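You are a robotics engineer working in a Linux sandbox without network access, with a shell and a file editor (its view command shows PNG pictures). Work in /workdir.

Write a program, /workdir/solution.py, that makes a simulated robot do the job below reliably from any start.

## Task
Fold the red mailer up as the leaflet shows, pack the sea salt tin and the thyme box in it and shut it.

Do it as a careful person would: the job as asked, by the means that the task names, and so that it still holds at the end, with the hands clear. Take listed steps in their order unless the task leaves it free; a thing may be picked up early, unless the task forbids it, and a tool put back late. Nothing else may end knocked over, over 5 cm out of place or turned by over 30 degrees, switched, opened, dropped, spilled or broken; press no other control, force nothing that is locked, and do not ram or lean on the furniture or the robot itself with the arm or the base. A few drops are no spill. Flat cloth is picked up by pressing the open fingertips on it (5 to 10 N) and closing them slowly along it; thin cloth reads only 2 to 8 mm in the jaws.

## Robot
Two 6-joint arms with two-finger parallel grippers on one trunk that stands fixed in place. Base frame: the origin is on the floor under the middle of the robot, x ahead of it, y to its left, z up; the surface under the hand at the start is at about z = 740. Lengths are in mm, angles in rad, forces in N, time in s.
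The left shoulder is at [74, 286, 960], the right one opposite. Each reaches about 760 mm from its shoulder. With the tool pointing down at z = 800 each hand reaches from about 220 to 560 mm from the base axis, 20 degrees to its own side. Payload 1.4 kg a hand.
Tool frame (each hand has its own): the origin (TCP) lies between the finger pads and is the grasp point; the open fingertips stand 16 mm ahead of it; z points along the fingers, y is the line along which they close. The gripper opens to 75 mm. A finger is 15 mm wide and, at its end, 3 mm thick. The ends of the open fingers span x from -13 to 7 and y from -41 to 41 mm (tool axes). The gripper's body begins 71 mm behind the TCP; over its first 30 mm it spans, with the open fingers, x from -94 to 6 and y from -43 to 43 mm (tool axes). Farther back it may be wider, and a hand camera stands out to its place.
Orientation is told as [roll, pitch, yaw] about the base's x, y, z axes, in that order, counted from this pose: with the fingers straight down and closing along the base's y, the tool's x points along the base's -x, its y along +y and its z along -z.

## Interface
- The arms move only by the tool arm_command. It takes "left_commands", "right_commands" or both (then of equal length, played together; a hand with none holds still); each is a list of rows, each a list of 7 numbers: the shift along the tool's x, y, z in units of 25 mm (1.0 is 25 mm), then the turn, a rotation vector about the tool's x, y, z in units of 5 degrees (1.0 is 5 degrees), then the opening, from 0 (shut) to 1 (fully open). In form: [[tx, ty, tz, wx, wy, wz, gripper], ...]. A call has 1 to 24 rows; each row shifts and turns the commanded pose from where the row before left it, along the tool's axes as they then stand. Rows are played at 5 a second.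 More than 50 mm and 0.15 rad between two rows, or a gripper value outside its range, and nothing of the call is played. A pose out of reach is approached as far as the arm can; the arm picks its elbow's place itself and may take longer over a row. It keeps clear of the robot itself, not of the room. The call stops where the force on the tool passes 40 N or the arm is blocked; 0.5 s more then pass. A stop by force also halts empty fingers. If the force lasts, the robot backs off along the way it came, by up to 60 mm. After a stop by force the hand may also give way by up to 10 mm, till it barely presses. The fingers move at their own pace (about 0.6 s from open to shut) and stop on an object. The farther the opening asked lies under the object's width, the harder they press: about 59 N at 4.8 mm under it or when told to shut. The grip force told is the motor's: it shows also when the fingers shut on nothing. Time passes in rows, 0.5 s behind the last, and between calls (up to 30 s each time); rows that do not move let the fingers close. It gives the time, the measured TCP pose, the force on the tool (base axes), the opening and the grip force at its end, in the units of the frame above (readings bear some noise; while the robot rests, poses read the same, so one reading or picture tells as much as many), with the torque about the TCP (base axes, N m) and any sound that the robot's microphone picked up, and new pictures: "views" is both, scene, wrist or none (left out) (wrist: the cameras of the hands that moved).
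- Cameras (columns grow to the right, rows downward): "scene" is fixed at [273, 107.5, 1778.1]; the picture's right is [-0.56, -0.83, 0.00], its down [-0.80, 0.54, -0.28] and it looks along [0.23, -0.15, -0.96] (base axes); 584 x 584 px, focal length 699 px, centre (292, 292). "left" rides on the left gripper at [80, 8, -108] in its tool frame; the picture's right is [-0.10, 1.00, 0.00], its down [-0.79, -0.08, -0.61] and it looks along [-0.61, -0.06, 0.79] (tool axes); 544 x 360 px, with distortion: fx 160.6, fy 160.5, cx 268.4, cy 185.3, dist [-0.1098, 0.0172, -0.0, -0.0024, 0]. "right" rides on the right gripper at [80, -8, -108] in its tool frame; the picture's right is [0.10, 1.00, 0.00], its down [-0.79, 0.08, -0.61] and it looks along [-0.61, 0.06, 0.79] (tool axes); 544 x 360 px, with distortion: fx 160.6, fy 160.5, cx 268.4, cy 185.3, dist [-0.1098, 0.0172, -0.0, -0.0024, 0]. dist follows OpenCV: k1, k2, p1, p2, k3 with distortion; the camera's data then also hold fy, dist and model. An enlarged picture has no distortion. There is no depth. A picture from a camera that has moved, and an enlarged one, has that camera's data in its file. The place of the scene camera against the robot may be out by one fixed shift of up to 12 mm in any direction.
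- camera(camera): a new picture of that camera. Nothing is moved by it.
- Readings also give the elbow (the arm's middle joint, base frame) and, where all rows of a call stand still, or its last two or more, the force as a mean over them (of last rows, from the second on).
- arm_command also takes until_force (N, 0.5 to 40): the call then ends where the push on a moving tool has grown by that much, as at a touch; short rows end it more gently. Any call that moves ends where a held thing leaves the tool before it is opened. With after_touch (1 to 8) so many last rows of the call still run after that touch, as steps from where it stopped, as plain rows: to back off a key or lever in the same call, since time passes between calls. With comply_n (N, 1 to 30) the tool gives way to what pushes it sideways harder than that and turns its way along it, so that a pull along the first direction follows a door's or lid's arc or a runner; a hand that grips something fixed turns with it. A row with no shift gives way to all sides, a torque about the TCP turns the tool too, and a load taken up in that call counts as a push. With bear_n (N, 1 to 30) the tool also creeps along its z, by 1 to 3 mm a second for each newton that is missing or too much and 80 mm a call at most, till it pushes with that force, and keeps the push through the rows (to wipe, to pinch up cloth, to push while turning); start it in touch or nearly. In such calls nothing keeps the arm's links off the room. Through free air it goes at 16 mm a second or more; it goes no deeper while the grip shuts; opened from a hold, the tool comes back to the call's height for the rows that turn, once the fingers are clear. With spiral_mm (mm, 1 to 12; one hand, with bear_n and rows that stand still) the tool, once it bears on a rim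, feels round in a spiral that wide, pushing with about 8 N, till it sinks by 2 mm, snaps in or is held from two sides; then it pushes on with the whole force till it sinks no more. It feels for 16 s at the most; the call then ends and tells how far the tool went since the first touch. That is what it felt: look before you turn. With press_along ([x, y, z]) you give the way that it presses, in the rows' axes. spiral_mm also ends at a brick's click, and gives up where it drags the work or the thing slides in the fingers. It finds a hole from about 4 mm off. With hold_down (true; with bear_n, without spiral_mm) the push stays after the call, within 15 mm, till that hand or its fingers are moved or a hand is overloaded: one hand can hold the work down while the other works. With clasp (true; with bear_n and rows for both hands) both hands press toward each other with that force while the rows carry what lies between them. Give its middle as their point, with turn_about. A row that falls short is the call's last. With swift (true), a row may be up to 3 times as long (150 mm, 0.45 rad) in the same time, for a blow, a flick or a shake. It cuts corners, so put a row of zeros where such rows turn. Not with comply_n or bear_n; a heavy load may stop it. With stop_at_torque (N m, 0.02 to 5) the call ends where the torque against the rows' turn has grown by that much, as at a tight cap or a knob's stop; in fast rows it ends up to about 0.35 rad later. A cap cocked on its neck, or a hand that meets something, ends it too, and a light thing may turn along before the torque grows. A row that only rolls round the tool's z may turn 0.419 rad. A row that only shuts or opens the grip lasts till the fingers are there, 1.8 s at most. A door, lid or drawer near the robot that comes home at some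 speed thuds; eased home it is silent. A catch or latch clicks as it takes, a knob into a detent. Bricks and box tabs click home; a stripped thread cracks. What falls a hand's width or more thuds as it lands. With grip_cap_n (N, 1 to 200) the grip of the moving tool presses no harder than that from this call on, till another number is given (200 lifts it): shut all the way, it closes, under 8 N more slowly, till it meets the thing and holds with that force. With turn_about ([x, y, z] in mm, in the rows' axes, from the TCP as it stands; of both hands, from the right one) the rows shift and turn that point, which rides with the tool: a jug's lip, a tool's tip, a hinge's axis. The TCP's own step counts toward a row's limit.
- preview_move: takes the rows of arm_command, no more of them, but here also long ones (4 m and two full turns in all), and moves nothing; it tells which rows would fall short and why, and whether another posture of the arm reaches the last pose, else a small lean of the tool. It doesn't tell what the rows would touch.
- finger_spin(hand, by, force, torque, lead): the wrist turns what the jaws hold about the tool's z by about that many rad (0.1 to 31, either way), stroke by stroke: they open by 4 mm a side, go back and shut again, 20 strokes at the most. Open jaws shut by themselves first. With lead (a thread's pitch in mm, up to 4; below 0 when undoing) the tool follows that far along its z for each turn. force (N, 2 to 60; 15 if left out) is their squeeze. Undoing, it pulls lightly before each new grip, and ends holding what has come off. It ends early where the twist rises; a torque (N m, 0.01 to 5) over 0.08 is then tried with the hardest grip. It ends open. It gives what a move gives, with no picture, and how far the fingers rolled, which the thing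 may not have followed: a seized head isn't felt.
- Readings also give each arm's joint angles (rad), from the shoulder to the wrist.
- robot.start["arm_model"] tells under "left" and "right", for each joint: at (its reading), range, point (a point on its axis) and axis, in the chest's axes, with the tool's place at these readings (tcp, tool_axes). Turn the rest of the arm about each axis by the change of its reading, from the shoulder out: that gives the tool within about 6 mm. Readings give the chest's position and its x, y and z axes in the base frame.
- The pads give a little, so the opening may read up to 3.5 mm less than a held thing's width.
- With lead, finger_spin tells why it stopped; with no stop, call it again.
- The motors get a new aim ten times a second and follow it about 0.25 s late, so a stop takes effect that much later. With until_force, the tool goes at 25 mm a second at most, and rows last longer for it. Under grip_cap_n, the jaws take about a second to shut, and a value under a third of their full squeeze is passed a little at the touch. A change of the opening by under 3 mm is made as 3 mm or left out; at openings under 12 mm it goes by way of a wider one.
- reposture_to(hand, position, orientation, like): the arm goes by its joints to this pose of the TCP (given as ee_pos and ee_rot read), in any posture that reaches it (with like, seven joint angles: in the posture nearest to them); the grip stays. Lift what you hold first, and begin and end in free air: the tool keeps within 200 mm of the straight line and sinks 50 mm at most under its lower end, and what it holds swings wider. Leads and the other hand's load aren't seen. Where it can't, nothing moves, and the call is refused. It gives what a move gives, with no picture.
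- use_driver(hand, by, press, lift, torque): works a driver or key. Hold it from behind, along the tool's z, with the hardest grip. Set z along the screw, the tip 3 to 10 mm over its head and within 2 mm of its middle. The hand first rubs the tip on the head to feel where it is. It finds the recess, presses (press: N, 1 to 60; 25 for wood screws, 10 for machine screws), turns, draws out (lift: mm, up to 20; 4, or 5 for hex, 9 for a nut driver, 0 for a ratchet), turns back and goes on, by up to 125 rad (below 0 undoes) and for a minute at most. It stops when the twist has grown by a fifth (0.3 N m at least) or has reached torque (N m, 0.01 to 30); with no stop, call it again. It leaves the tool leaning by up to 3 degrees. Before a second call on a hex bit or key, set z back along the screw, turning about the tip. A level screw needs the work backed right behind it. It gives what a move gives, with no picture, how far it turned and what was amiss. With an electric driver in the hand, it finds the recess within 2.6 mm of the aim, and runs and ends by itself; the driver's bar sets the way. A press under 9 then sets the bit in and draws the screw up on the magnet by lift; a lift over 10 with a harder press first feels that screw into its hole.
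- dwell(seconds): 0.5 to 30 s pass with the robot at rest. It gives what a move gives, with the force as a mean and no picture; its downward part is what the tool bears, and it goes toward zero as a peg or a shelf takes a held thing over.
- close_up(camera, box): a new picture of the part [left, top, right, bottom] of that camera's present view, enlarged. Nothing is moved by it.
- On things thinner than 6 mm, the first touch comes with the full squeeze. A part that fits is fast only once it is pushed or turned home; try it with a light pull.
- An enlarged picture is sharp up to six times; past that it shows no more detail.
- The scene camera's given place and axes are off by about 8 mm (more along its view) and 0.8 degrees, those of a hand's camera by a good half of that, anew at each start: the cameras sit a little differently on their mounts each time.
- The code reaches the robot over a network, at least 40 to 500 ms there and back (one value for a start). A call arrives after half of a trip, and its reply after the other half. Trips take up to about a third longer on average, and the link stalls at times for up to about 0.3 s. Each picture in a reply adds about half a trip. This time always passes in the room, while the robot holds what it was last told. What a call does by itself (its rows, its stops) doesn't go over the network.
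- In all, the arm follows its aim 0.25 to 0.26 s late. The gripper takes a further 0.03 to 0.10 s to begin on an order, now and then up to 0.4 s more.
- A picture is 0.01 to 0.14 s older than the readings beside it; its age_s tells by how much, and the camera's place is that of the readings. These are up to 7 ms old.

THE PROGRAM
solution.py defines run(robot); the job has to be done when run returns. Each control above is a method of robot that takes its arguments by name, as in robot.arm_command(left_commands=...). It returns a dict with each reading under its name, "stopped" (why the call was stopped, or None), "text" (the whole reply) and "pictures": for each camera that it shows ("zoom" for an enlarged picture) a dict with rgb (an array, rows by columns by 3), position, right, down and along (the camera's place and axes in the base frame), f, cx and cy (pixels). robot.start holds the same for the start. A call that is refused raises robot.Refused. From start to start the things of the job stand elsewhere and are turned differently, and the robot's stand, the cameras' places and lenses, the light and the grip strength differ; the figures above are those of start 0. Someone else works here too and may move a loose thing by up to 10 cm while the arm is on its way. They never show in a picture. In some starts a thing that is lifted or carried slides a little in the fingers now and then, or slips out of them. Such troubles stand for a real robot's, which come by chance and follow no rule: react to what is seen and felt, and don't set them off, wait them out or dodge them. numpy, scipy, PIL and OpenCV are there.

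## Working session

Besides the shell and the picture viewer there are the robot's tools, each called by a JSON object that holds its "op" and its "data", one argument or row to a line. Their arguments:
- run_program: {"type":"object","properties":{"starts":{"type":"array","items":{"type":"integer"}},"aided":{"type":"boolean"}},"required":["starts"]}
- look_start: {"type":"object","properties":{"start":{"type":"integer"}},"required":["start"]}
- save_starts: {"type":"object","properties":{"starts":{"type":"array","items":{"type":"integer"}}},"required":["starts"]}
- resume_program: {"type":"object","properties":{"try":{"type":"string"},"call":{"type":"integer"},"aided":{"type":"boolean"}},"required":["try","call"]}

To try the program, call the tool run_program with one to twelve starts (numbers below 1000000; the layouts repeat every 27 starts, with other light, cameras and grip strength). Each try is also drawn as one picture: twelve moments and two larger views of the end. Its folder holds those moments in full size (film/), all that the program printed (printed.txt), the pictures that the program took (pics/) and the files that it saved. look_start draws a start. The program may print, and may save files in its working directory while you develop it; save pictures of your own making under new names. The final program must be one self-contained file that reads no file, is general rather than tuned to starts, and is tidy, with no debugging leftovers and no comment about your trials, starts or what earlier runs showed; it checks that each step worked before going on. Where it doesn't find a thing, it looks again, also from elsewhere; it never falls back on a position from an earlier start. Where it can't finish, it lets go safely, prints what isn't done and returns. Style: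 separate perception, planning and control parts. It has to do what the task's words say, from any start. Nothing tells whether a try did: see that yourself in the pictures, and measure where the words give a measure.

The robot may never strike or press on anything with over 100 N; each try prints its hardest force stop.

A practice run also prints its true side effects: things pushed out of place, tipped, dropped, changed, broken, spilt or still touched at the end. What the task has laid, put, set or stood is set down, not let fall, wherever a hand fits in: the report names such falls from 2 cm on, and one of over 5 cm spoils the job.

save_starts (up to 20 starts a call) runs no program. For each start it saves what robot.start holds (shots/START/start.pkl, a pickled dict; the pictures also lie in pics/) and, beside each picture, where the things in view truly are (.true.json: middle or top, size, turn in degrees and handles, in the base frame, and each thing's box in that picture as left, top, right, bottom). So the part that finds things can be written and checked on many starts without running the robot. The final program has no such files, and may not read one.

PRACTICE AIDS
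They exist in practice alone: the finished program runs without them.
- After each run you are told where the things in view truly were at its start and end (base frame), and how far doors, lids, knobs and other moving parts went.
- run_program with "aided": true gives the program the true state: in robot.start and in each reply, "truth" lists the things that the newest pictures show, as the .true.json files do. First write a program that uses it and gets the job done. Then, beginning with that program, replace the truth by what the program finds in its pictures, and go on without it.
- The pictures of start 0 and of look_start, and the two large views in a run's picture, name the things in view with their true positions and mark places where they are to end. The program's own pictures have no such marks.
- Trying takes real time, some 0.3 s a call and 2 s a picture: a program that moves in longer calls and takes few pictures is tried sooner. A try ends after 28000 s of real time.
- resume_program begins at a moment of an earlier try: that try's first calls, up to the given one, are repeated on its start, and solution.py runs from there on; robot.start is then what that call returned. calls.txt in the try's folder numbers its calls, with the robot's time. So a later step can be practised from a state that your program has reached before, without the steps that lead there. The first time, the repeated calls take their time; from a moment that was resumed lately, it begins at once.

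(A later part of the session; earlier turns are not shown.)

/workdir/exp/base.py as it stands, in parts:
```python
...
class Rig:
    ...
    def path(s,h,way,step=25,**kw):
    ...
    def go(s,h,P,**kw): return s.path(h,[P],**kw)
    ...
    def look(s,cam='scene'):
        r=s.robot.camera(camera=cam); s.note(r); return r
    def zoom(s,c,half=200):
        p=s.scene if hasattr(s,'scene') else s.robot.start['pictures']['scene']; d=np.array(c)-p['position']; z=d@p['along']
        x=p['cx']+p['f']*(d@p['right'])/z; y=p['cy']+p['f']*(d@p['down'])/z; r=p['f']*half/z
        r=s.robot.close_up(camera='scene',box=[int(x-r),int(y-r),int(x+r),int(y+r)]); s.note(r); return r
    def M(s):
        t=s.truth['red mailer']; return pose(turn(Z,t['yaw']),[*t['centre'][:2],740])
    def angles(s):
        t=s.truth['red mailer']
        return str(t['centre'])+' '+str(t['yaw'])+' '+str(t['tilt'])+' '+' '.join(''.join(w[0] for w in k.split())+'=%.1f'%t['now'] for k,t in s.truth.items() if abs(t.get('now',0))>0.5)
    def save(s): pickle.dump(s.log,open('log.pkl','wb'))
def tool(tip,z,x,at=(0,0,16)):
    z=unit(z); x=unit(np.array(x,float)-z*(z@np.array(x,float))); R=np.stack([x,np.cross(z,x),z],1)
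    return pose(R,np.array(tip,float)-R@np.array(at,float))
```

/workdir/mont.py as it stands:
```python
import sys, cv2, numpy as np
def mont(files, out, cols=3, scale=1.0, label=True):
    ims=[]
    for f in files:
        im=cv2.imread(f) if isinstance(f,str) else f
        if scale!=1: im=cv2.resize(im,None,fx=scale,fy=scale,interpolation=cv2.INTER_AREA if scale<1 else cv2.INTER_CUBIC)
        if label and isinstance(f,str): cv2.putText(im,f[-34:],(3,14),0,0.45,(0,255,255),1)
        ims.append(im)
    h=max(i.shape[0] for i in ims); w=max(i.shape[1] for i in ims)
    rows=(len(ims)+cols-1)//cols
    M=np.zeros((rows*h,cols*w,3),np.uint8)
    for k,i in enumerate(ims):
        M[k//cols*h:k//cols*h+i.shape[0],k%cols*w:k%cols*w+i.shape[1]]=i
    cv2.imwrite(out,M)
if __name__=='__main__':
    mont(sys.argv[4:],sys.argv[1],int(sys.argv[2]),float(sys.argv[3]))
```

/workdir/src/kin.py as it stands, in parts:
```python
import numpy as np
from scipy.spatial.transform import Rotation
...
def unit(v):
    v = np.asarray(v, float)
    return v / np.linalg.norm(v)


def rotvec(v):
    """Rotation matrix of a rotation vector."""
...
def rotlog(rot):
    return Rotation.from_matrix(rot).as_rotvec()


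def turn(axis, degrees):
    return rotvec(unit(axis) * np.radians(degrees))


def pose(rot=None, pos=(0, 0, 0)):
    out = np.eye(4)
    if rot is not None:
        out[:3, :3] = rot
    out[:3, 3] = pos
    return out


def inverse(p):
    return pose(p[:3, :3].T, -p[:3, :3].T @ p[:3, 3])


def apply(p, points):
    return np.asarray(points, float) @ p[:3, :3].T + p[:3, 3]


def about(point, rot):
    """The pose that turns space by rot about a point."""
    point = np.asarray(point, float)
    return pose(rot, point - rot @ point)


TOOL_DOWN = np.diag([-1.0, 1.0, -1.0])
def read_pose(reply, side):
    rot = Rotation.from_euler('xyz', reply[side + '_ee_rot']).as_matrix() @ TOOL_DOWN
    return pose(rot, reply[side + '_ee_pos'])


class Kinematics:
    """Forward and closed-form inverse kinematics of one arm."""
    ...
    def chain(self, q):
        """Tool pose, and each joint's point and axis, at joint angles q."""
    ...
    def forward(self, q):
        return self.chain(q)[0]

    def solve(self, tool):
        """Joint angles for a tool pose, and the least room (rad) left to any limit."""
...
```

{"op": "run_program", "data": {
  "starts": [9],
  "aided": true
}}

```text
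start 9: the program ran to its end; ended at 41 s after 24 calls; force stops 0; side effects: kit box is still touched; picture: runs/006_start9/film.png
truly, at the start (base frame, mm): red mailer middle [419.0, -27.0, 741.0], turned -90.0 degrees; sea salt tin middle [388.0, 271.0, 749.0], turned 149.0 degrees; red mailer inside top [423.0, -27.0, 743.0], turned -90.0 degrees; thyme box middle [570.0, -241.0, 749.0], turned -82.0 degrees; grooved side middle [339.0, -555.0, 764.0], turned 90.0 degrees; red mailer left front ear middle [337.0, 81.0, 741.0], turned to -0.0 degrees (shut 90.0, open 0.0); grooved side middle [410.0, -555.0, 764.0], turned -90.0 degrees; red mailer left inner wall middle [419.0, 159.0, 741.0], turned to 0.0 degrees (shut 90.0, open 0.0); red mailer left wall top middle [419.0, 126.0, 741.0], turned to 0.0 degrees (shut 90.0, open 0.0); red mailer left outer wall middle [419.0, 92.0, 741.0], turned to -0.0 degrees (shut 90.0, open 0.0); red mailer front wall middle [336.0, -27.0, 741.0], turned to 0.0 degrees (shut 90.0, open 0.0); red mailer left back ear middle [501.0, 81.0, 741.0], turned to 0.0 degrees (shut 90.0, open 0.0); carved tile middle [499.0, -540.0, 748.0], turned -96.0 degrees; carved tile middle [499.0, -620.0, 748.0], turned -86.0 degrees; red mailer back wall middle [502.0, -27.0, 741.0], turned to -0.0 degrees (shut 90.0, open 0.0); red mailer right inner wall middle [419.0, -213.0, 741.0], turned to 0.0 degrees (shut 90.0, open 0.0)
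truly, at the end (base frame, mm): red mailer middle [420.0, -30.0, 741.0], turned -90.0 degrees; sea salt tin middle [388.0, 271.0, 749.0], turned 149.0 degrees; red mailer inside top [424.0, -30.0, 743.0], turned -90.0 degrees; thyme box middle [570.0, -241.0, 749.0], turned -82.0 degrees; red mailer left outer wall middle [420.0, 89.0, 741.0], turned to 0.0 degrees (shut 90.0, open 0.0); red mailer front wall middle [337.0, -30.0, 742.0], turned to 0.0 degrees (shut 90.0, open 0.0); red mailer back wall middle [503.0, -30.0, 741.0], turned to -0.0 degrees (shut 90.0, open 0.0); red mailer left front ear middle [338.0, 78.0, 742.0], turned to 0.0 degrees (shut 90.0, open 0.0); red mailer left back ear middle [501.0, 78.0, 742.0], turned to 0.0 degrees (shut 90.0, open 0.0); red mailer left wall top middle [420.0, 123.0, 741.0], turned to -0.0 degrees (shut 90.0, open 0.0); red mailer right inner wall middle [420.0, -216.0, 742.0], turned to 0.2 degrees (shut 90.0, open 0.0); red mailer left inner wall middle [420.0, 156.0, 741.0], turned to -0.0 degrees (shut 90.0, open 0.0); red mailer right wall top middle [420.0, -183.0, 742.0], turned to -0.1 degrees (shut 90.0, open 0.0); red mailer right outer wall middle [420.0, -149.0, 742.0], turned to 0.0 degrees (shut 90.0, open 0.0); red mailer right front ear middle [339.0, -138.0, 742.0], turned to 0.0 degrees (shut 90.0, open 0.0); red mailer right back ear middle [502.0, -138.0, 742.0], turned to 0.0 degrees (shut 90.0, open 0.0)
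truly, parts that move: red mailer left front ear turns from 90 (shut) to 0 (open) degrees: -0 at the start, -0 to -0 on the way, 0 at the end; red mailer left inner wall turns from 90 (shut) to 0 (open) degrees: 0 at the start, 0 to 0 on the way, -0 at the end; red mailer left wall top turns from 90 (shut) to 0 (open) degrees: 0 at the start, 0 to 0 on the way, -0 at the end; red mailer left outer wall turns from 90 (shut) to 0 (open) degrees: -0 at the start, -0 to -0 on the way, 0 at the end; red mailer front wall turns from 90 (shut) to 0 (open) degrees: 0 at the start, 0 to 0 on the way, 0 at the end; red mailer left back ear turns from 90 (shut) to 0 (open) degrees: 0 at the start, 0 to 0 on the way, 0 at the end; red mailer back wall turns from 90 (shut) to 0 (open) degrees: -0 at the start, -0 to -0 on the way, -0 at the end; red mailer right inner wall turns from 90 (shut) to 0 (open) degrees: 0 at the start, 0 to 0.2 on the way, 0.2 at the end
[419.0, -27.0, 741.0] -90.0 0 
hold [ 0.5 -2.3 22.1] [-1.5, 4.5, 13.8]
down [0.6 0.2 6.9] [-8.6, 1.2, 7.7] True
220 [  1.4 -11.7   8.3] [6.6, -10.9, 2.1] True [420.0, -29.0, 741.0] -90.0 0 
205 [  5.1 -14.8   8.2] [6.9, -12.6, 4.5] True [420.0, -29.0, 741.0] -90.0 0 
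190 [  5.7 -25.9   8.4] [4.6, -15.3, 4.2] True [420.0, -29.0, 741.0] -90.0 0 
10 [  3.4 -32.5 -11.2] [6.7, -14.5, -2.2] [420.0, -29.0, 741.0] -90.0 0 
25 [-3.8  2.  -4.1] [8.1, -2.0, -4.6] [420.0, -30.0, 741.0] -90.0 0 
45 [-2.7 -0.  -4.3] [8.9, -2.0, -4.3] [420.0, -30.0, 741.0] -90.0 0 
70 [ 0.4 -0.3 -2.5] [9.9, -3.0, -2.3] [420.0, -30.0, 741.0] -90.0 0 
90 [-1.8  0.8 -3.9] [9.3, -1.7, -3.4] [420.0, -30.0, 741.0] -90.0 0 
released 29.5 [420.0, -30.0, 741.0] -90.0 0 
released [420.0, -30.0, 741.0] -90.0 0
```

```bash
cd /workdir; python3 mont.py /tmp/m.png 3 0.9 $(ls runs/006_start9/pics/*zoom.png | head -3) runs/006_start9/film/0[345]*; python3 - <<'E'
import sys,pickle; sys.path.insert(0,'src')
from kin import *
np.set_printoptions(precision=3,suppress=True,linewidth=200)
s=pickle.load(open('shots/0/start.pkl','rb'))
K={h:Kinematics(s['arm_model'][h],np.array([0,0,960.])) for h in('left','right')}
for e in pickle.load(open('runs/006_start9/log.pkl','rb')):
    h=e['h'];r=e['r'];q=np.array(r[h+'_joint angles'])[K[h].USED]; T,p,a=K[h].chain(q)
    tau=np.cross(a,(T[:3,3]-p)/1000)@r[h+'_wrist_force']+a@r[h+'_moment']
    print(h,q-K[h].solve(e['cmd'])[0],tau)
E
```

```text
left [-0.01  -0.017  0.029  0.025  0.021 -0.02 ] [ 0.25   1.689  3.626  2.538  0.133 -0.311]
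left [-0.01  -0.067 -0.026  0.073 -0.007 -0.013] [-1.17  -5.147 -1.725  0.662 -0.383  0.049]
right [-0.004 -0.015  0.016  0.02   0.034 -0.014] [0.97  1.11  2.956 1.906 0.305 0.051]
right [-0.006 -0.03  -0.003  0.055  0.016 -0.007] [ 0.733 -0.839  2.119  2.178 -0.363  0.151]
right [-0.037  0.003 -0.023  0.052  0.021 -0.015] [-4.097 -2.487 -3.369 -1.511  0.851 -0.285]
right [-0.041 -0.004 -0.021  0.036  0.029 -0.012] [-4.853 -3.272 -3.741 -1.367  0.867 -0.218]
right [-0.064 -0.006 -0.028  0.056  0.05  -0.031] [-5.753 -2.903 -3.162 -1.173  1.241 -0.432]
right [-0.06   0.029 -0.032 -0.013  0.109 -0.051] [-5.476 -1.093 -2.994 -1.955  1.856 -0.667]
right [-0.002  0.037 -0.021 -0.012  0.019 -0.011] [-1.355 -0.039 -2.397 -1.984  0.765 -0.337]
right [-0.007  0.034 -0.016 -0.018  0.017 -0.012] [-1.601 -0.026 -2.525 -2.091  0.832 -0.335]
right [-0.009  0.029 -0.017  0.017  0.001 -0.015] [-2.392 -0.337 -2.707 -1.889  0.737 -0.185]
right [-0.006  0.033 -0.012  0.018 -0.015 -0.013] [-2.221  0.202 -2.212 -1.727  0.77  -0.12 ]
right [ 0.009 -0.033  0.031 -0.031 -0.013  0.023] [ 1.52   0.751  2.847  1.919 -0.117  0.104]
```

View /tmp/m.png

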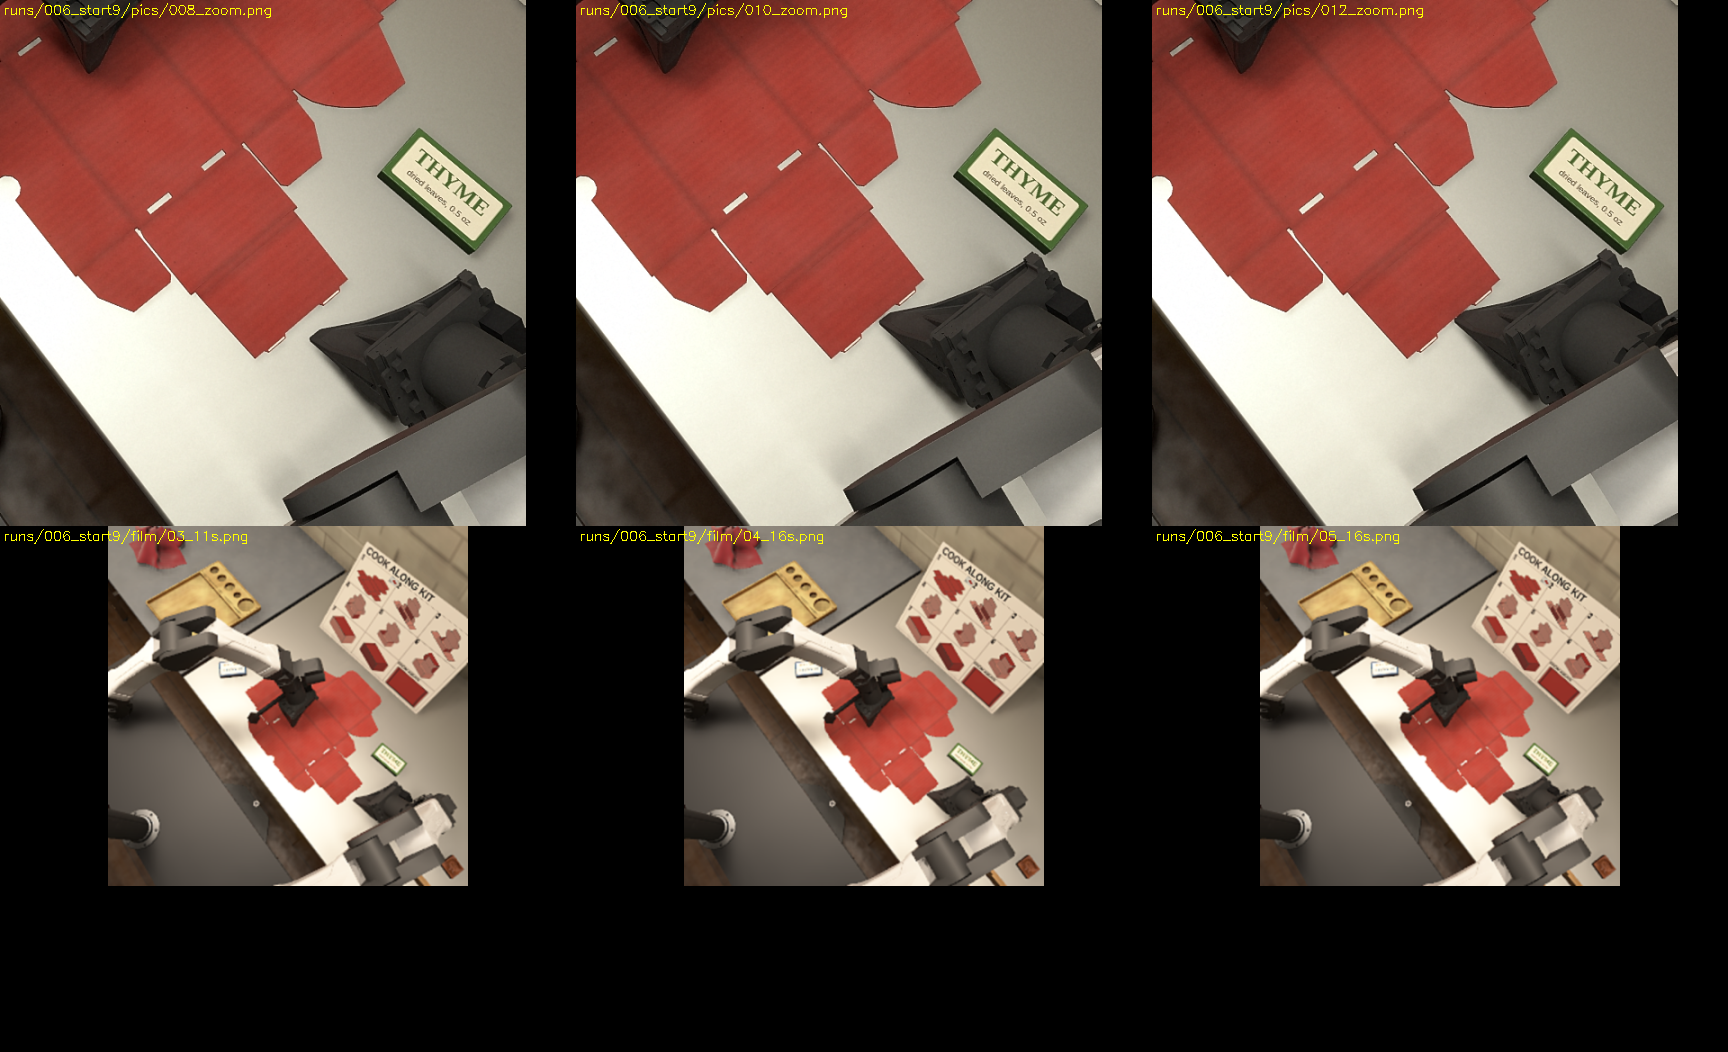

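```bash
cd /workdir; cat > exp/e3.py <<'E'
def run(robot):
    g=Rig(robot); M=g.M(); print(g.angles())
    rng=np.random.default_rng(1); data=[]
    park={'left':pose(TOOL_DOWN,[260,420,980]),'right':pose(TOOL_DOWN,[260,-420,980])}
    for h in park: g.go(h,park[h],step=40)
    r=g.look(); data.append(dict(h='scene',r=r))
    for h,sg in (('left',1),('right',-1)):
        n=0
        while n<26:
            tip=[rng.uniform(320,500),sg*rng.uniform(-90,130)-27,rng.uniform(790,850)]
            z=unit([rng.uniform(-.5,.7),sg*rng.uniform(-1,.35),-1]); a=rng.uniform(0,6.28)
            P=tool(tip,z,[np.cos(a),np.sin(a),0]); q,room=g.K[h].solve(P)
            if room<.25: continue
            q0=g.K[h].solve(g.aim[h])[0]
            way=[g.K[h].forward(q0+(q-q0)*t) for t in np.linspace(0,1,6)[1:]]
            if min(w[2,3] for w in way)<795 or abs(q-q0).max()>2: continue
            g.g[h]=float(n%2)
            g.path(h,way+[P],step=40); r=g.look(h); n+=1
            data.append(dict(h=h,r=r,move={k:v for k,v in g.r.items() if k!='pictures'},cmd=g.cmd[h],aim=P,ff=g.ff[h].copy()))
        g.go(h,pose(g.aim[h][:3,:3],g.aim[h][:3,3]+[0,0,60])); g.go(h,park[h],step=40)
    print(list(r))
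    pickle.dump(data,open('data.pkl','wb')); g.save()
E
cat src/kin.py exp/base.py exp/e3.py > solution.py
```

```text
(no output)
```

{"op": "run_program", "data": {
  "starts": [9,36,63],
  "aided": true
}}

```text
start 9: the program ran to its end; ended at 222 s after 114 calls; force stops 0; side effects: none; picture: runs/007_start9/film.png
truly, at the start (base frame, mm): red mailer middle [419.0, -27.0, 741.0], turned -90.0 degrees; sea salt tin middle [388.0, 271.0, 749.0], turned 149.0 degrees; red mailer inside top [423.0, -27.0, 743.0], turned -90.0 degrees; thyme box middle [570.0, -241.0, 749.0], turned -82.0 degrees; grooved side middle [339.0, -555.0, 764.0], turned 90.0 degrees; red mailer left front ear middle [337.0, 81.0, 741.0], turned to -0.0 degrees (shut 90.0, open 0.0); grooved side middle [410.0, -555.0, 764.0], turned -90.0 degrees; red mailer left inner wall middle [419.0, 159.0, 741.0], turned to 0.0 degrees (shut 90.0, open 0.0); red mailer left wall top middle [419.0, 126.0, 741.0], turned to 0.0 degrees (shut 90.0, open 0.0); red mailer left outer wall middle [419.0, 92.0, 741.0], turned to -0.0 degrees (shut 90.0, open 0.0); red mailer front wall middle [336.0, -27.0, 741.0], turned to 0.0 degrees (shut 90.0, open 0.0); red mailer left back ear middle [501.0, 81.0, 741.0], turned to 0.0 degrees (shut 90.0, open 0.0); carved tile middle [499.0, -540.0, 748.0], turned -96.0 degrees; carved tile middle [499.0, -620.0, 748.0], turned -86.0 degrees; red mailer back wall middle [502.0, -27.0, 741.0], turned to -0.0 degrees (shut 90.0, open 0.0); red mailer right inner wall middle [419.0, -213.0, 741.0], turned to 0.0 degrees (shut 90.0, open 0.0)
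truly, at the end (base frame, mm): red mailer middle [419.0, -27.0, 741.0], turned -90.0 degrees; sea salt tin middle [388.0, 271.0, 749.0], turned 149.0 degrees; red mailer inside top [423.0, -27.0, 743.0], turned -90.0 degrees; thyme box middle [570.0, -241.0, 749.0], turned -82.0 degrees; grooved side middle [339.0, -555.0, 764.0], turned 90.0 degrees; grooved side middle [410.0, -555.0, 764.0], turned -90.0 degrees; bamboo tray middle [450.0, 530.0, 750.0], turned -90.0 degrees; red mailer right inner wall middle [419.0, -213.0, 741.0], turned to 0.0 degrees (shut 90.0, open 0.0); carved tile middle [499.0, -540.0, 748.0], turned -96.0 degrees; red mailer right wall top middle [419.0, -180.0, 741.0], turned to 0.0 degrees (shut 90.0, open 0.0); red mailer right front ear middle [337.0, -135.0, 741.0], turned to -0.0 degrees (shut 90.0, open 0.0); red mailer left inner wall middle [419.0, 159.0, 741.0], turned to 0.0 degrees (shut 90.0, open 0.0); red mailer right outer wall middle [419.0, -146.0, 741.0], turned to -0.0 degrees (shut 90.0, open 0.0); red mailer left wall top middle [419.0, 126.0, 741.0], turned to 0.0 degrees (shut 90.0, open 0.0); red mailer left front ear middle [337.0, 81.0, 741.0], turned to -0.0 degrees (shut 90.0, open 0.0); red mailer left outer wall middle [419.0, 92.0, 741.0], turned to -0.0 degrees (shut 90.0, open 0.0)
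truly, parts that move: red mailer left front ear turns from 90 (shut) to 0 (open) degrees: -0 at the start, -0 to -0 on the way, -0 at the end; red mailer left inner wall turns from 90 (shut) to 0 (open) degrees: 0 at the start, 0 to 0 on the way, 0 at the end; red mailer left wall top turns from 90 (shut) to 0 (open) degrees: 0 at the start, 0 to 0 on the way, 0 at the end; red mailer left outer wall turns from 90 (shut) to 0 (open) degrees: -0 at the start, -0 to -0 on the way, -0 at the end; red mailer front wall turns from 90 (shut) to 0 (open) degrees: 0 at the start, 0 to 0 on the way, 0 at the end; red mailer left back ear turns from 90 (shut) to 0 (open) degrees: 0 at the start, 0 to 0 on the way, 0 at the end; red mailer back wall turns from 90 (shut) to 0 (open) degrees: -0 at the start, -0 to -0 on the way, -0 at the end; red mailer right inner wall turns from 90 (shut) to 0 (open) degrees: 0 at the start, 0 to 0 on the way, 0 at the end
[419.0, -27.0, 741.0] -90.0 0 
['stopped', 'text', 'taken', 'truth', 'pictures']

start 36: the program ran to its end; ended at 224 s after 114 calls; force stops 0; side effects: none; picture: runs/007_start36/film.png
truly, at the start (base frame, mm): red mailer middle [419.0, -27.0, 741.0], turned -90.0 degrees; sea salt tin middle [388.0, 271.0, 749.0], turned 149.0 degrees; red mailer inside top [423.0, -27.0, 743.0], turned -90.0 degrees; thyme box middle [570.0, -241.0, 749.0], turned -82.0 degrees; grooved side middle [339.0, -555.0, 764.0], turned 90.0 degrees; grooved side middle [410.0, -555.0, 764.0], turned -90.0 degrees; red mailer left inner wall middle [419.0, 159.0, 741.0], turned to 0.0 degrees (shut 90.0, open 0.0); red mailer left wall top middle [419.0, 126.0, 741.0], turned to 0.0 degrees (shut 90.0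, open 0.0); red mailer left front ear middle [337.0, 81.0, 741.0], turned to -0.0 degrees (shut 90.0, open 0.0); red mailer left outer wall middle [419.0, 92.0, 741.0], turned to -0.0 degrees (shut 90.0, open 0.0); carved tile middle [499.0, -540.0, 748.0], turned -96.0 degrees; red mailer left back ear middle [501.0, 81.0, 741.0], turned to 0.0 degrees (shut 90.0, open 0.0); carved tile middle [499.0, -620.0, 748.0], turned -86.0 degrees; red mailer front wall middle [336.0, -27.0, 741.0], turned to 0.0 degrees (shut 90.0, open 0.0); carved tile middle [579.0, -580.0, 748.0], turned -88.0 degrees; red mailer left lid wing middle [584.0, 73.0, 741.0], turned to 0.0 degrees (shut 90.0, open 0.0)
truly, at the end (base frame, mm): red mailer middle [419.0, -27.0, 741.0], turned -90.0 degrees; sea salt tin middle [388.0, 271.0, 749.0], turned 149.0 degrees; red mailer inside top [423.0, -27.0, 743.0], turned -90.0 degrees; thyme box middle [570.0, -241.0, 749.0], turned -82.0 degrees; grooved side middle [339.0, -555.0, 764.0], turned 90.0 degrees; grooved side middle [410.0, -555.0, 764.0], turned -90.0 degrees; bamboo tray middle [450.0, 530.0, 750.0], turned -90.0 degrees; red mailer right inner wall middle [419.0, -213.0, 741.0], turned to 0.0 degrees (shut 90.0, open 0.0); red mailer right wall top middle [419.0, -180.0, 741.0], turned to 0.0 degrees (shut 90.0, open 0.0); red mailer right front ear middle [337.0, -135.0, 741.0], turned to -0.0 degrees (shut 90.0, open 0.0); red mailer left inner wall middle [419.0, 159.0, 741.0], turned to 0.0 degrees (shut 90.0, open 0.0); carved tile middle [499.0, -620.0, 748.0], turned -86.0 degrees; red mailer right outer wall middle [419.0, -146.0, 741.0], turned to -0.0 degrees (shut 90.0, open 0.0); red mailer left wall top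 middle [419.0, 126.0, 741.0], turned to 0.0 degrees (shut 90.0, open 0.0); red mailer left front ear middle [337.0, 81.0, 741.0], turned to -0.0 degrees (shut 90.0, open 0.0); red mailer left outer wall middle [419.0, 92.0, 741.0], turned to -0.0 degrees (shut 90.0, open 0.0)
truly, parts that move: red mailer left inner wall turns from 90 (shut) to 0 (open) degrees: 0 at the start, 0 to 0 on the way, 0 at the end; red mailer left wall top turns from 90 (shut) to 0 (open) degrees: 0 at the start, 0 to 0 on the way, 0 at the end; red mailer left front ear turns from 90 (shut) to 0 (open) degrees: -0 at the start, -0 to -0 on the way, -0 at the end; red mailer left outer wall turns from 90 (shut) to 0 (open) degrees: -0 at the start, -0 to -0 on the way, -0 at the end; red mailer left back ear turns from 90 (shut) to 0 (open) degrees: 0 at the start, 0 to 0 on the way, 0 at the end; red mailer front wall turns from 90 (shut) to 0 (open) degrees: 0 at the start, 0 to 0 on the way, 0 at the end; red mailer left lid wing turns from 90 (shut) to 0 (open) degrees: 0 at the start, 0 to 0 on the way, 0 at the end; red mailer right inner wall turns from 90 (shut) to 0 (open) degrees: 0 at the start, 0 to 0 on the way, 0 at the end
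[419.0, -27.0, 741.0] -90.0 0 
['stopped', 'text', 'taken', 'truth', 'pictures']

start 63: the program ran to its end; ended at 212 s after 114 calls; force stops 0; side effects: none; picture: runs/007_start63/film.png
truly, at the start (base frame, mm): red mailer middle [419.0, -27.0, 741.0], turned -90.0 degrees; sea salt tin middle [388.0, 271.0, 749.0], turned 149.0 degrees; red mailer inside top [423.0, -27.0, 743.0], turned -90.0 degrees; thyme box middle [570.0, -241.0, 749.0], turned -82.0 degrees; grooved side middle [339.0, -555.0, 764.0], turned 90.0 degrees; grooved side middle [410.0, -555.0, 764.0], turned -90.0 degrees; red mailer left front ear middle [337.0, 81.0, 741.0], turned to -0.0 degrees (shut 90.0, open 0.0); carved tile middle [499.0, -540.0, 748.0], turned -96.0 degrees; red mailer left inner wall middle [419.0, 159.0, 741.0], turned to 0.0 degrees (shut 90.0, open 0.0); red mailer left wall top middle [419.0, 126.0, 741.0], turned to 0.0 degrees (shut 90.0, open 0.0); carved tile middle [499.0, -620.0, 748.0], turned -86.0 degrees; red mailer left outer wall middle [419.0, 92.0, 741.0], turned to -0.0 degrees (shut 90.0, open 0.0); red mailer front wall middle [336.0, -27.0, 741.0], turned to 0.0 degrees (shut 90.0, open 0.0); red mailer left back ear middle [501.0, 81.0, 741.0], turned to 0.0 degrees (shut 90.0, open 0.0); carved tile middle [579.0, -580.0, 748.0], turned -88.0 degrees; red mailer back wall middle [502.0, -27.0, 741.0], turned to -0.0 degrees (shut 90.0, open 0.0)
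truly, at the end (base frame, mm): red mailer middle [419.0, -27.0, 741.0], turned -90.0 degrees; sea salt tin middle [388.0, 271.0, 749.0], turned 149.0 degrees; red mailer inside top [423.0, -27.0, 743.0], turned -90.0 degrees; thyme box middle [570.0, -241.0, 749.0], turned -82.0 degrees; grooved side middle [339.0, -555.0, 764.0], turned 90.0 degrees; grooved side middle [410.0, -555.0, 764.0], turned -90.0 degrees; bamboo tray middle [450.0, 530.0, 750.0], turned -90.0 degrees; red mailer right inner wall middle [419.0, -213.0, 741.0], turned to 0.0 degrees (shut 90.0, open 0.0); carved tile middle [499.0, -540.0, 748.0], turned -96.0 degrees; red mailer right wall top middle [419.0, -180.0, 741.0], turned to 0.0 degrees (shut 90.0, open 0.0); red mailer right front ear middle [337.0, -135.0, 741.0], turned to -0.0 degrees (shut 90.0, open 0.0); red mailer left inner wall middle [419.0, 159.0, 741.0], turned to 0.0 degrees (shut 90.0, open 0.0); carved tile middle [499.0, -620.0, 748.0], turned -86.0 degrees; red mailer right outer wall middle [419.0, -146.0, 741.0], turned to -0.0 degrees (shut 90.0, open 0.0); red mailer left wall top middle [419.0, 126.0, 741.0], turned to 0.0 degrees (shut 90.0, open 0.0); red mailer left front ear middle [337.0, 81.0, 741.0], turned to -0.0 degrees (shut 90.0, open 0.0)
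truly, parts that move: red mailer left front ear turns from 90 (shut) to 0 (open) degrees: -0 at the start, -0 to -0 on the way, -0 at the end; red mailer left inner wall turns from 90 (shut) to 0 (open) degrees: 0 at the start, 0 to 0 on the way, 0 at the end; red mailer left wall top turns from 90 (shut) to 0 (open) degrees: 0 at the start, 0 to 0 on the way, 0 at the end; red mailer left outer wall turns from 90 (shut) to 0 (open) degrees: -0 at the start, -0 to -0 on the way, -0 at the end; red mailer front wall turns from 90 (shut) to 0 (open) degrees: 0 at the start, 0 to 0 on the way, 0 at the end; red mailer left back ear turns from 90 (shut) to 0 (open) degrees: 0 at the start, 0 to 0 on the way, 0 at the end; red mailer back wall turns from 90 (shut) to 0 (open) degrees: -0 at the start, -0 to -0 on the way, -0 at the end; red mailer right inner wall turns from 90 (shut) to 0 (open) degrees: 0 at the start, 0 to 0 on the way, 0 at the end
[419.0, -27.0, 741.0] -90.0 0 
['stopped', 'text', 'taken', 'truth', 'pictures']
```

```bash
ls -la /workdir/runs/*/data.pkl; df -h /workdir | tail -1
```

```text
-rw-r--r-- 1 agent agent 32051630 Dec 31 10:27 /workdir/runs/007_start36/data.pkl
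-rw-r--r-- 1 agent agent 32051687 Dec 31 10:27 /workdir/runs/007_start63/data.pkl
-rw-r--r-- 1 agent agent 32051117 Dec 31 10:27 /workdir/runs/007_start9/data.pkl
/dev/vda        252G  1.7G   80G   2% /
```

```bash
cd /workdir; cat > src/blank.py <<'E'


# ---------------------------------------------------------------- the mailer
# Mailer frame: origin under the middle of its floor, u to the right, v toward the lid, w up.

BOARD = 3.0

# name: (parent, point on the crease, direction of the crease, outline), all in the flat blank.
CENTRAL = {
    'floor': (None, None, None, [(88.2, -52.5), (88.2, 52.5)]),
    'front': ('floor', (0, -52.5), (-1, 0), [(0, -101.6), (6, -103.4), (9.7, -107.3), (11, -112.5),
                                            (85, -112.5), (85, -52.5)]),
    'back': ('floor', (0, 52.5), (1, 0), [(85, 52.5), (85, 113.6)]),
    'lid': ('back', (0, 113.6), (1, 0), [(77, 113.6), (77, 215.2)]),
    'tuck': ('lid', (0, 215.2), (1, 0), [(72.1, 215.2), (72.1, 247.6), (70.5, 255.5), (66.3, 262.2),
                                        (58.4, 267.6), (50.2, 269.2)]),
}
LATERAL = {
    'outer': ('floor', (88.2, 0), (0, -1), [(88.2, -52.3), (93.3, -53.7), (149.3, -53.7), (149.3, 53.7),
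                                           (93.3, 53.7), (88.2, 52.3)]),
    'top': ('outer', (149.3, 0), (0, -1), [(149.3, -49.4), (156, -49.1), (156, 49.1), (149.3, 49.4)]),
    'inner': ('top', (156, 0), (0, -1), [(156, -49.1), (214, -46.4), (214, 46.4), (156, 49.1)]),
    'front_ear': ('front', (85, 0), (0, -1), [(85, -110.6), (107.3, -109.3), (132.6, -94.9), (132.6, -59.6),
                                             (128.8, -55.8), (85, -55.8)]),
    'back_ear': ('back', (85, 0), (0, -1), [(85, 55.8), (128.8, 55.8), (132.6, 59.6), (132.6, 94.9),
                                           (107.3, 109.3), (85, 110.6)]),
    'wing': ('lid', (77, 0), (0, -1), [(77, 116.3), (85.5, 117.4), (94.3, 121), (103.3, 127.4), (110.8, 134.6),
                                      (120, 146), (128.1, 158.4), (128.1, 189.5), (77, 208)]),
}


def all_panels():
    """Both halves of the blank; the panels of the sides are named (name, -1) and (name, 1)."""
    panels = {}
    for name, (parent, point, axis, half) in CENTRAL.items():
        outline = half + [(-u, v) for u, v in half[::-1] if u]
        panels[name] = (parent, point, axis, np.array(outline, float))
    for name, (parent, point, axis, outline) in LATERAL.items():
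        for s in (-1, 1):
            panels[name, s] = (parent if parent in CENTRAL else (parent, s), (s * point[0], 0), (0, s * axis[1]),
                               np.array([(s * u, v) for u, v in outline[::s]], float))
    return panels


PANELS = all_panels()


def panel_poses(angles):
    """For each panel the pose that takes it from the flat blank to its folded place (angles in degrees)."""
    poses = {'floor': np.eye(4)}
    for name, (parent, point, axis, _) in PANELS.items():
        if parent:
            poses[name] = poses[parent] @ about((*point, BOARD / 2), turn((*axis, 0), angles.get(name, 0)))
    return poses


def cut_edges(spacing):
    """Points on the cut edges of the flat blank: their panels, places and outward normals."""
    names, points, normals = [], [], []
    outlines = [panel[3].astype(np.float32) for panel in PANELS.values()]
    for name, panel in PANELS.items():
        for a, b in zip(panel[3], np.roll(panel[3], -1, 0)):
            count = int(np.linalg.norm(b - a) / spacing)
            normal = unit([b[1] - a[1], a[0] - b[0]])
            for k in range(count):
                point = a + (b - a) * (k + 0.5) / count
                beside = [tuple(point + normal * reach) for reach in (1, 5)]
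                on_tab = abs(point[0]) > 213 and 14 < abs(point[1]) < 40
                if not on_tab and all(cv2.pointPolygonTest(o, p, False) < 0 for o in outlines for p in beside):
                    names.append(name)
                    points.append((*point, BOARD))
                    normals.append((*normal, 0))
    return names, np.array(points), np.array(normals)
E
sed -i 's/^import numpy as np/import cv2\nimport numpy as np/' src/kin.py
cat > exp/cal1.py <<'E'
import pickle,sys
exec(open('/workdir/src/kin.py').read()+open('/workdir/src/blank.py').read())
from scipy.ndimage import map_coordinates
np.set_printoptions(precision=3,suppress=True,linewidth=200)
_,EP,EN=cut_edges(5)
def proj(p,c):
    z=np.maximum(c[...,2],1e-3);x=c[...,0]/z;y=c[...,1]/z
    if 'dist' in p:
        k1,k2,p1,p2,k3=p['dist'];r=np.minimum(x*x+y*y,9);k=1+k1*r+k2*r*r
        x,y=x*k+2*p1*x*y+p2*(r+2*x*x),y*k+p1*(r+2*y*y)+2*p2*x*y
    return np.stack([p['cx']+p['f']*x,p['cy']+p.get('fy',p['f'])*y],-1)-.5
def campose(p): return pose(Rotation.from_matrix(np.stack([p['right'],p['down'],p['along']],1)).as_matrix(),p['position'])
def fit(p,C):
    im=cv2.GaussianBlur(p['rgb'].astype('f'),(0,0),.7); R,G,B=im.transpose(2,0,1)
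    red=(R-2*G+B)/(R+G+40)
    H,W=red.shape
    for reach in (24,16,10,6,4,3,3,3):
        T=inverse(C); P=EP.copy(); P[((C[:3,3]-P)*EN).sum(1)>0,2]=0
        c=apply(T,P); a=proj(p,c); t=proj(p,apply(T,P+np.cross(Z,EN)))-a; o=proj(p,apply(T,P+EN))-a
        n=np.stack([t[:,1],-t[:,0]],1); n/=np.linalg.norm(n,axis=1)[:,None]+1e-9; n*=np.sign((n*o).sum(1))[:,None]
        ok=(c[:,2]>30)&(a>4).all(1)&(a[:,0]<W-5)&(a[:,1]<H-5)&(np.hypot(c[:,0],c[:,1])<2.4*c[:,2])
        s=np.arange(-reach-3,reach+3.01,.5); xy=a[:,None]+s[None,:,None]*n[:,None]
        pr=map_coordinates(red,[xy[...,1],xy[...,0]],order=1,mode='nearest'); pg=map_coordinates(G,[xy[...,1],xy[...,0]],order=1,mode='nearest')
        gr=pg[:,7:-5]-pg[:,5:-7]
        good=(pr[:,:-12]>.2)&(pr[:,12:]<.12)&(pg[:,12:]>pg[:,:-12]+25)
        sc=np.where(good,gr,0); k=np.clip(sc.argmax(1),1,sc.shape[1]-2); i=np.arange(len(k)); ok&=sc[i,k]>4
        y0,y1,y2=gr[i,k-1],gr[i,k],gr[i,k+1]; d=s[k+6]+.5*np.clip(.5*(y0-y2)/(y0-2*y1+y2-1e-6),-1,1)
        if ok.sum()<30: return None
        P,n,tg=P[ok],n[ok],(a+n*d[:,None])[ok]
        for it in range(3):
            f=lambda x:((proj(p,apply(inverse(C@pose(rotvec(x[3:]/200),x[:3])),P))-tg)*n).sum(1)
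            r=f(np.zeros(6)); J=np.stack([(f(e*.01)-r)/.01 for e in np.eye(6)],1); w=1/(1+(r/(reach/5))**2)
            A=J.T@(J*w[:,None])+np.eye(6)*1e-2; x=-np.linalg.solve(A,J.T@(r*w)); C=C@pose(rotvec(x[3:]/200),x[:3])
    return C,len(P),np.median(abs(r)),np.sqrt(np.diag(np.linalg.inv(A))).max(),(P,n,tg)
if __name__=='__main__':
  M=pose(turn(Z,-90),[419,-27,740]); out={}
  for st in (9,36,63):
    out[st]=[]
    for e in pickle.load(open(f'/workdir/runs/007_start{st}/data.pkl','rb'))[1:]:
        h=e['h'];p=e['r']['pictures'][h]; C0=campose(p); f=fit(p,inverse(M)@C0)
        if f is None: continue
        C=M@f[0]; T0=read_pose(e['move'],h); mount=inverse(T0)@C0; T=C@inverse(mount)
        if st==9 and h=='left': print(h,f[1],'%.2f %.2f'%f[2:4],(T[:3,3]-T0[:3,3]).round(1),np.degrees(rotlog(T0[:3,:3].T@T[:3,:3])).round(1),mount[:3,3].round(1))
        out[st].append(dict(h=h,C0=C0,C=C,n=f[1],res=f[2],sd=f[3],obs=f[4],move=e['move'],cmd=e['cmd'],aim=e['aim'],ff=e['ff'],p={k:v for k,v in p.items() if k!='rgb'}))
  pickle.dump(out,open('/workdir/exp/cal1.pkl','wb'))
E
python3 exp/cal1.py; python3 mont.py /tmp/m.png 3 1 $(ls runs/007_start9/pics/*left.png | head -6)
```

```text
left 231 0.15 0.35 [-2.1  3.  -0.5] [ 0.8 -0.4  0. ] [  78.1    7.  -107.3]
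left 202 0.11 0.46 [-3.   1.2  0.3] [ 1.  -0.4  0.1] [  78.5    7.  -108.1]
left 222 0.09 0.75 [ 0.3  2.9 -6.6] [ 0.6  0.5 -0.2] [  78.9    8.  -108.5]
left 218 0.12 0.67 [-3.6  1.9 -1.3] [0.8 0.3 0.2] [  78.5    6.4 -107.6]
left 204 0.10 0.71 [-0.8  3.1 -2.8] [ 0.9  0.  -0.4] [  79.1    7.7 -108.6]
left 227 0.12 0.44 [-2.3  1.9 -2. ] [ 0.4 -0.7 -0.2] [  79.1    8.8 -108.1]
left 221 0.10 0.54 [-3.   0.6 -2. ] [ 0.9 -0.5  0.1] [  78.7    6.9 -108.4]
left 143 0.09 0.92 [ 1.1  4.9 -2.3] [ 0.4  0.1 -0.3] [  79.8    5.9 -108.6]
left 193 0.12 0.89 [-1.9 -0.9 -2.8] [ 1.  -0.8 -0.1] [  79.1    8.2 -108.7]
left 178 0.13 0.68 [-2.5  6.1 -2.1] [ 0.7 -0.3 -0.1] [  78.5    8.6 -107.4]
left 204 0.10 0.50 [-1.8  1.  -0. ] [ 1.1 -0.3  0.2] [  79.3    6.5 -108.4]
left 199 0.10 0.80 [ 2.3  1.7 -3.6] [ 0.7  0.3 -0.5] [  79.5    5.1 -108.3]
left 216 0.10 0.69 [-2.   0.3 -0.5] [0.8 0.2 0.2] [  79.2    6.2 -108. ]
left 141 0.09 1.19 [-1.   5.9 -3. ] [ 0.6 -0.1 -0.2] [  78.8    9.3 -107.5]
left 151 0.10 0.92 [-0.2  5.1 -7. ] [ 0.9  0.  -0. ] [  78.1    8.8 -109. ]
left 143 0.11 1.25 [ 0.1  6.8 -5.2] [ 0.9 -0.5  0. ] [  79.5    9.7 -107.9]
left 213 0.13 0.39 [-3.9  2.1 -1.5] [ 0.3 -0.8 -0. ] [  79.3    8.9 -107.3]
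left 198 0.11 0.54 [-2.   3.8 -4.2] [ 1.  -0.4  0.1] [  79.1    8.  -108.5]
left 144 0.11 1.09 [-2.5  4.4 -2.9] [ 0.6 -0.6  0.1] [  79.9    9.3 -107.8]
left 198 0.10 0.46 [-4.   2.1 -3.6] [ 1.1 -0.7  0.5] [  78.7    8.2 -108. ]
left 202 0.10 0.70 [-0.3  1.2 -1.4] [ 0.8 -0.1  0.1] [  79.5    6.3 -108.5]
left 160 0.12 0.61 [-1.6  4.3 -1.6] [ 0.7  0.1 -0.1] [  79.2    7.2 -107.2]
left 173 0.12 0.55 [ 0.7  4.  -1. ] [ 0.9 -0.7 -0.2] [  79.4    7.3 -108.3]
left 198 0.10 0.71 [-2.1  4.  -5. ] [ 0.9 -0.6 -0.6] [  79.5    9.1 -109. ]
left 143 0.09 0.94 [-0.4  6.7 -4.9] [ 0.9 -0.3 -0.3] [  79.4    9.2 -108.2]
left 185 0.14 0.60 [-3.1  2.9 -5.4] [ 0.9 -0.6  0.1] [  79.6    8.4 -108.6]
```

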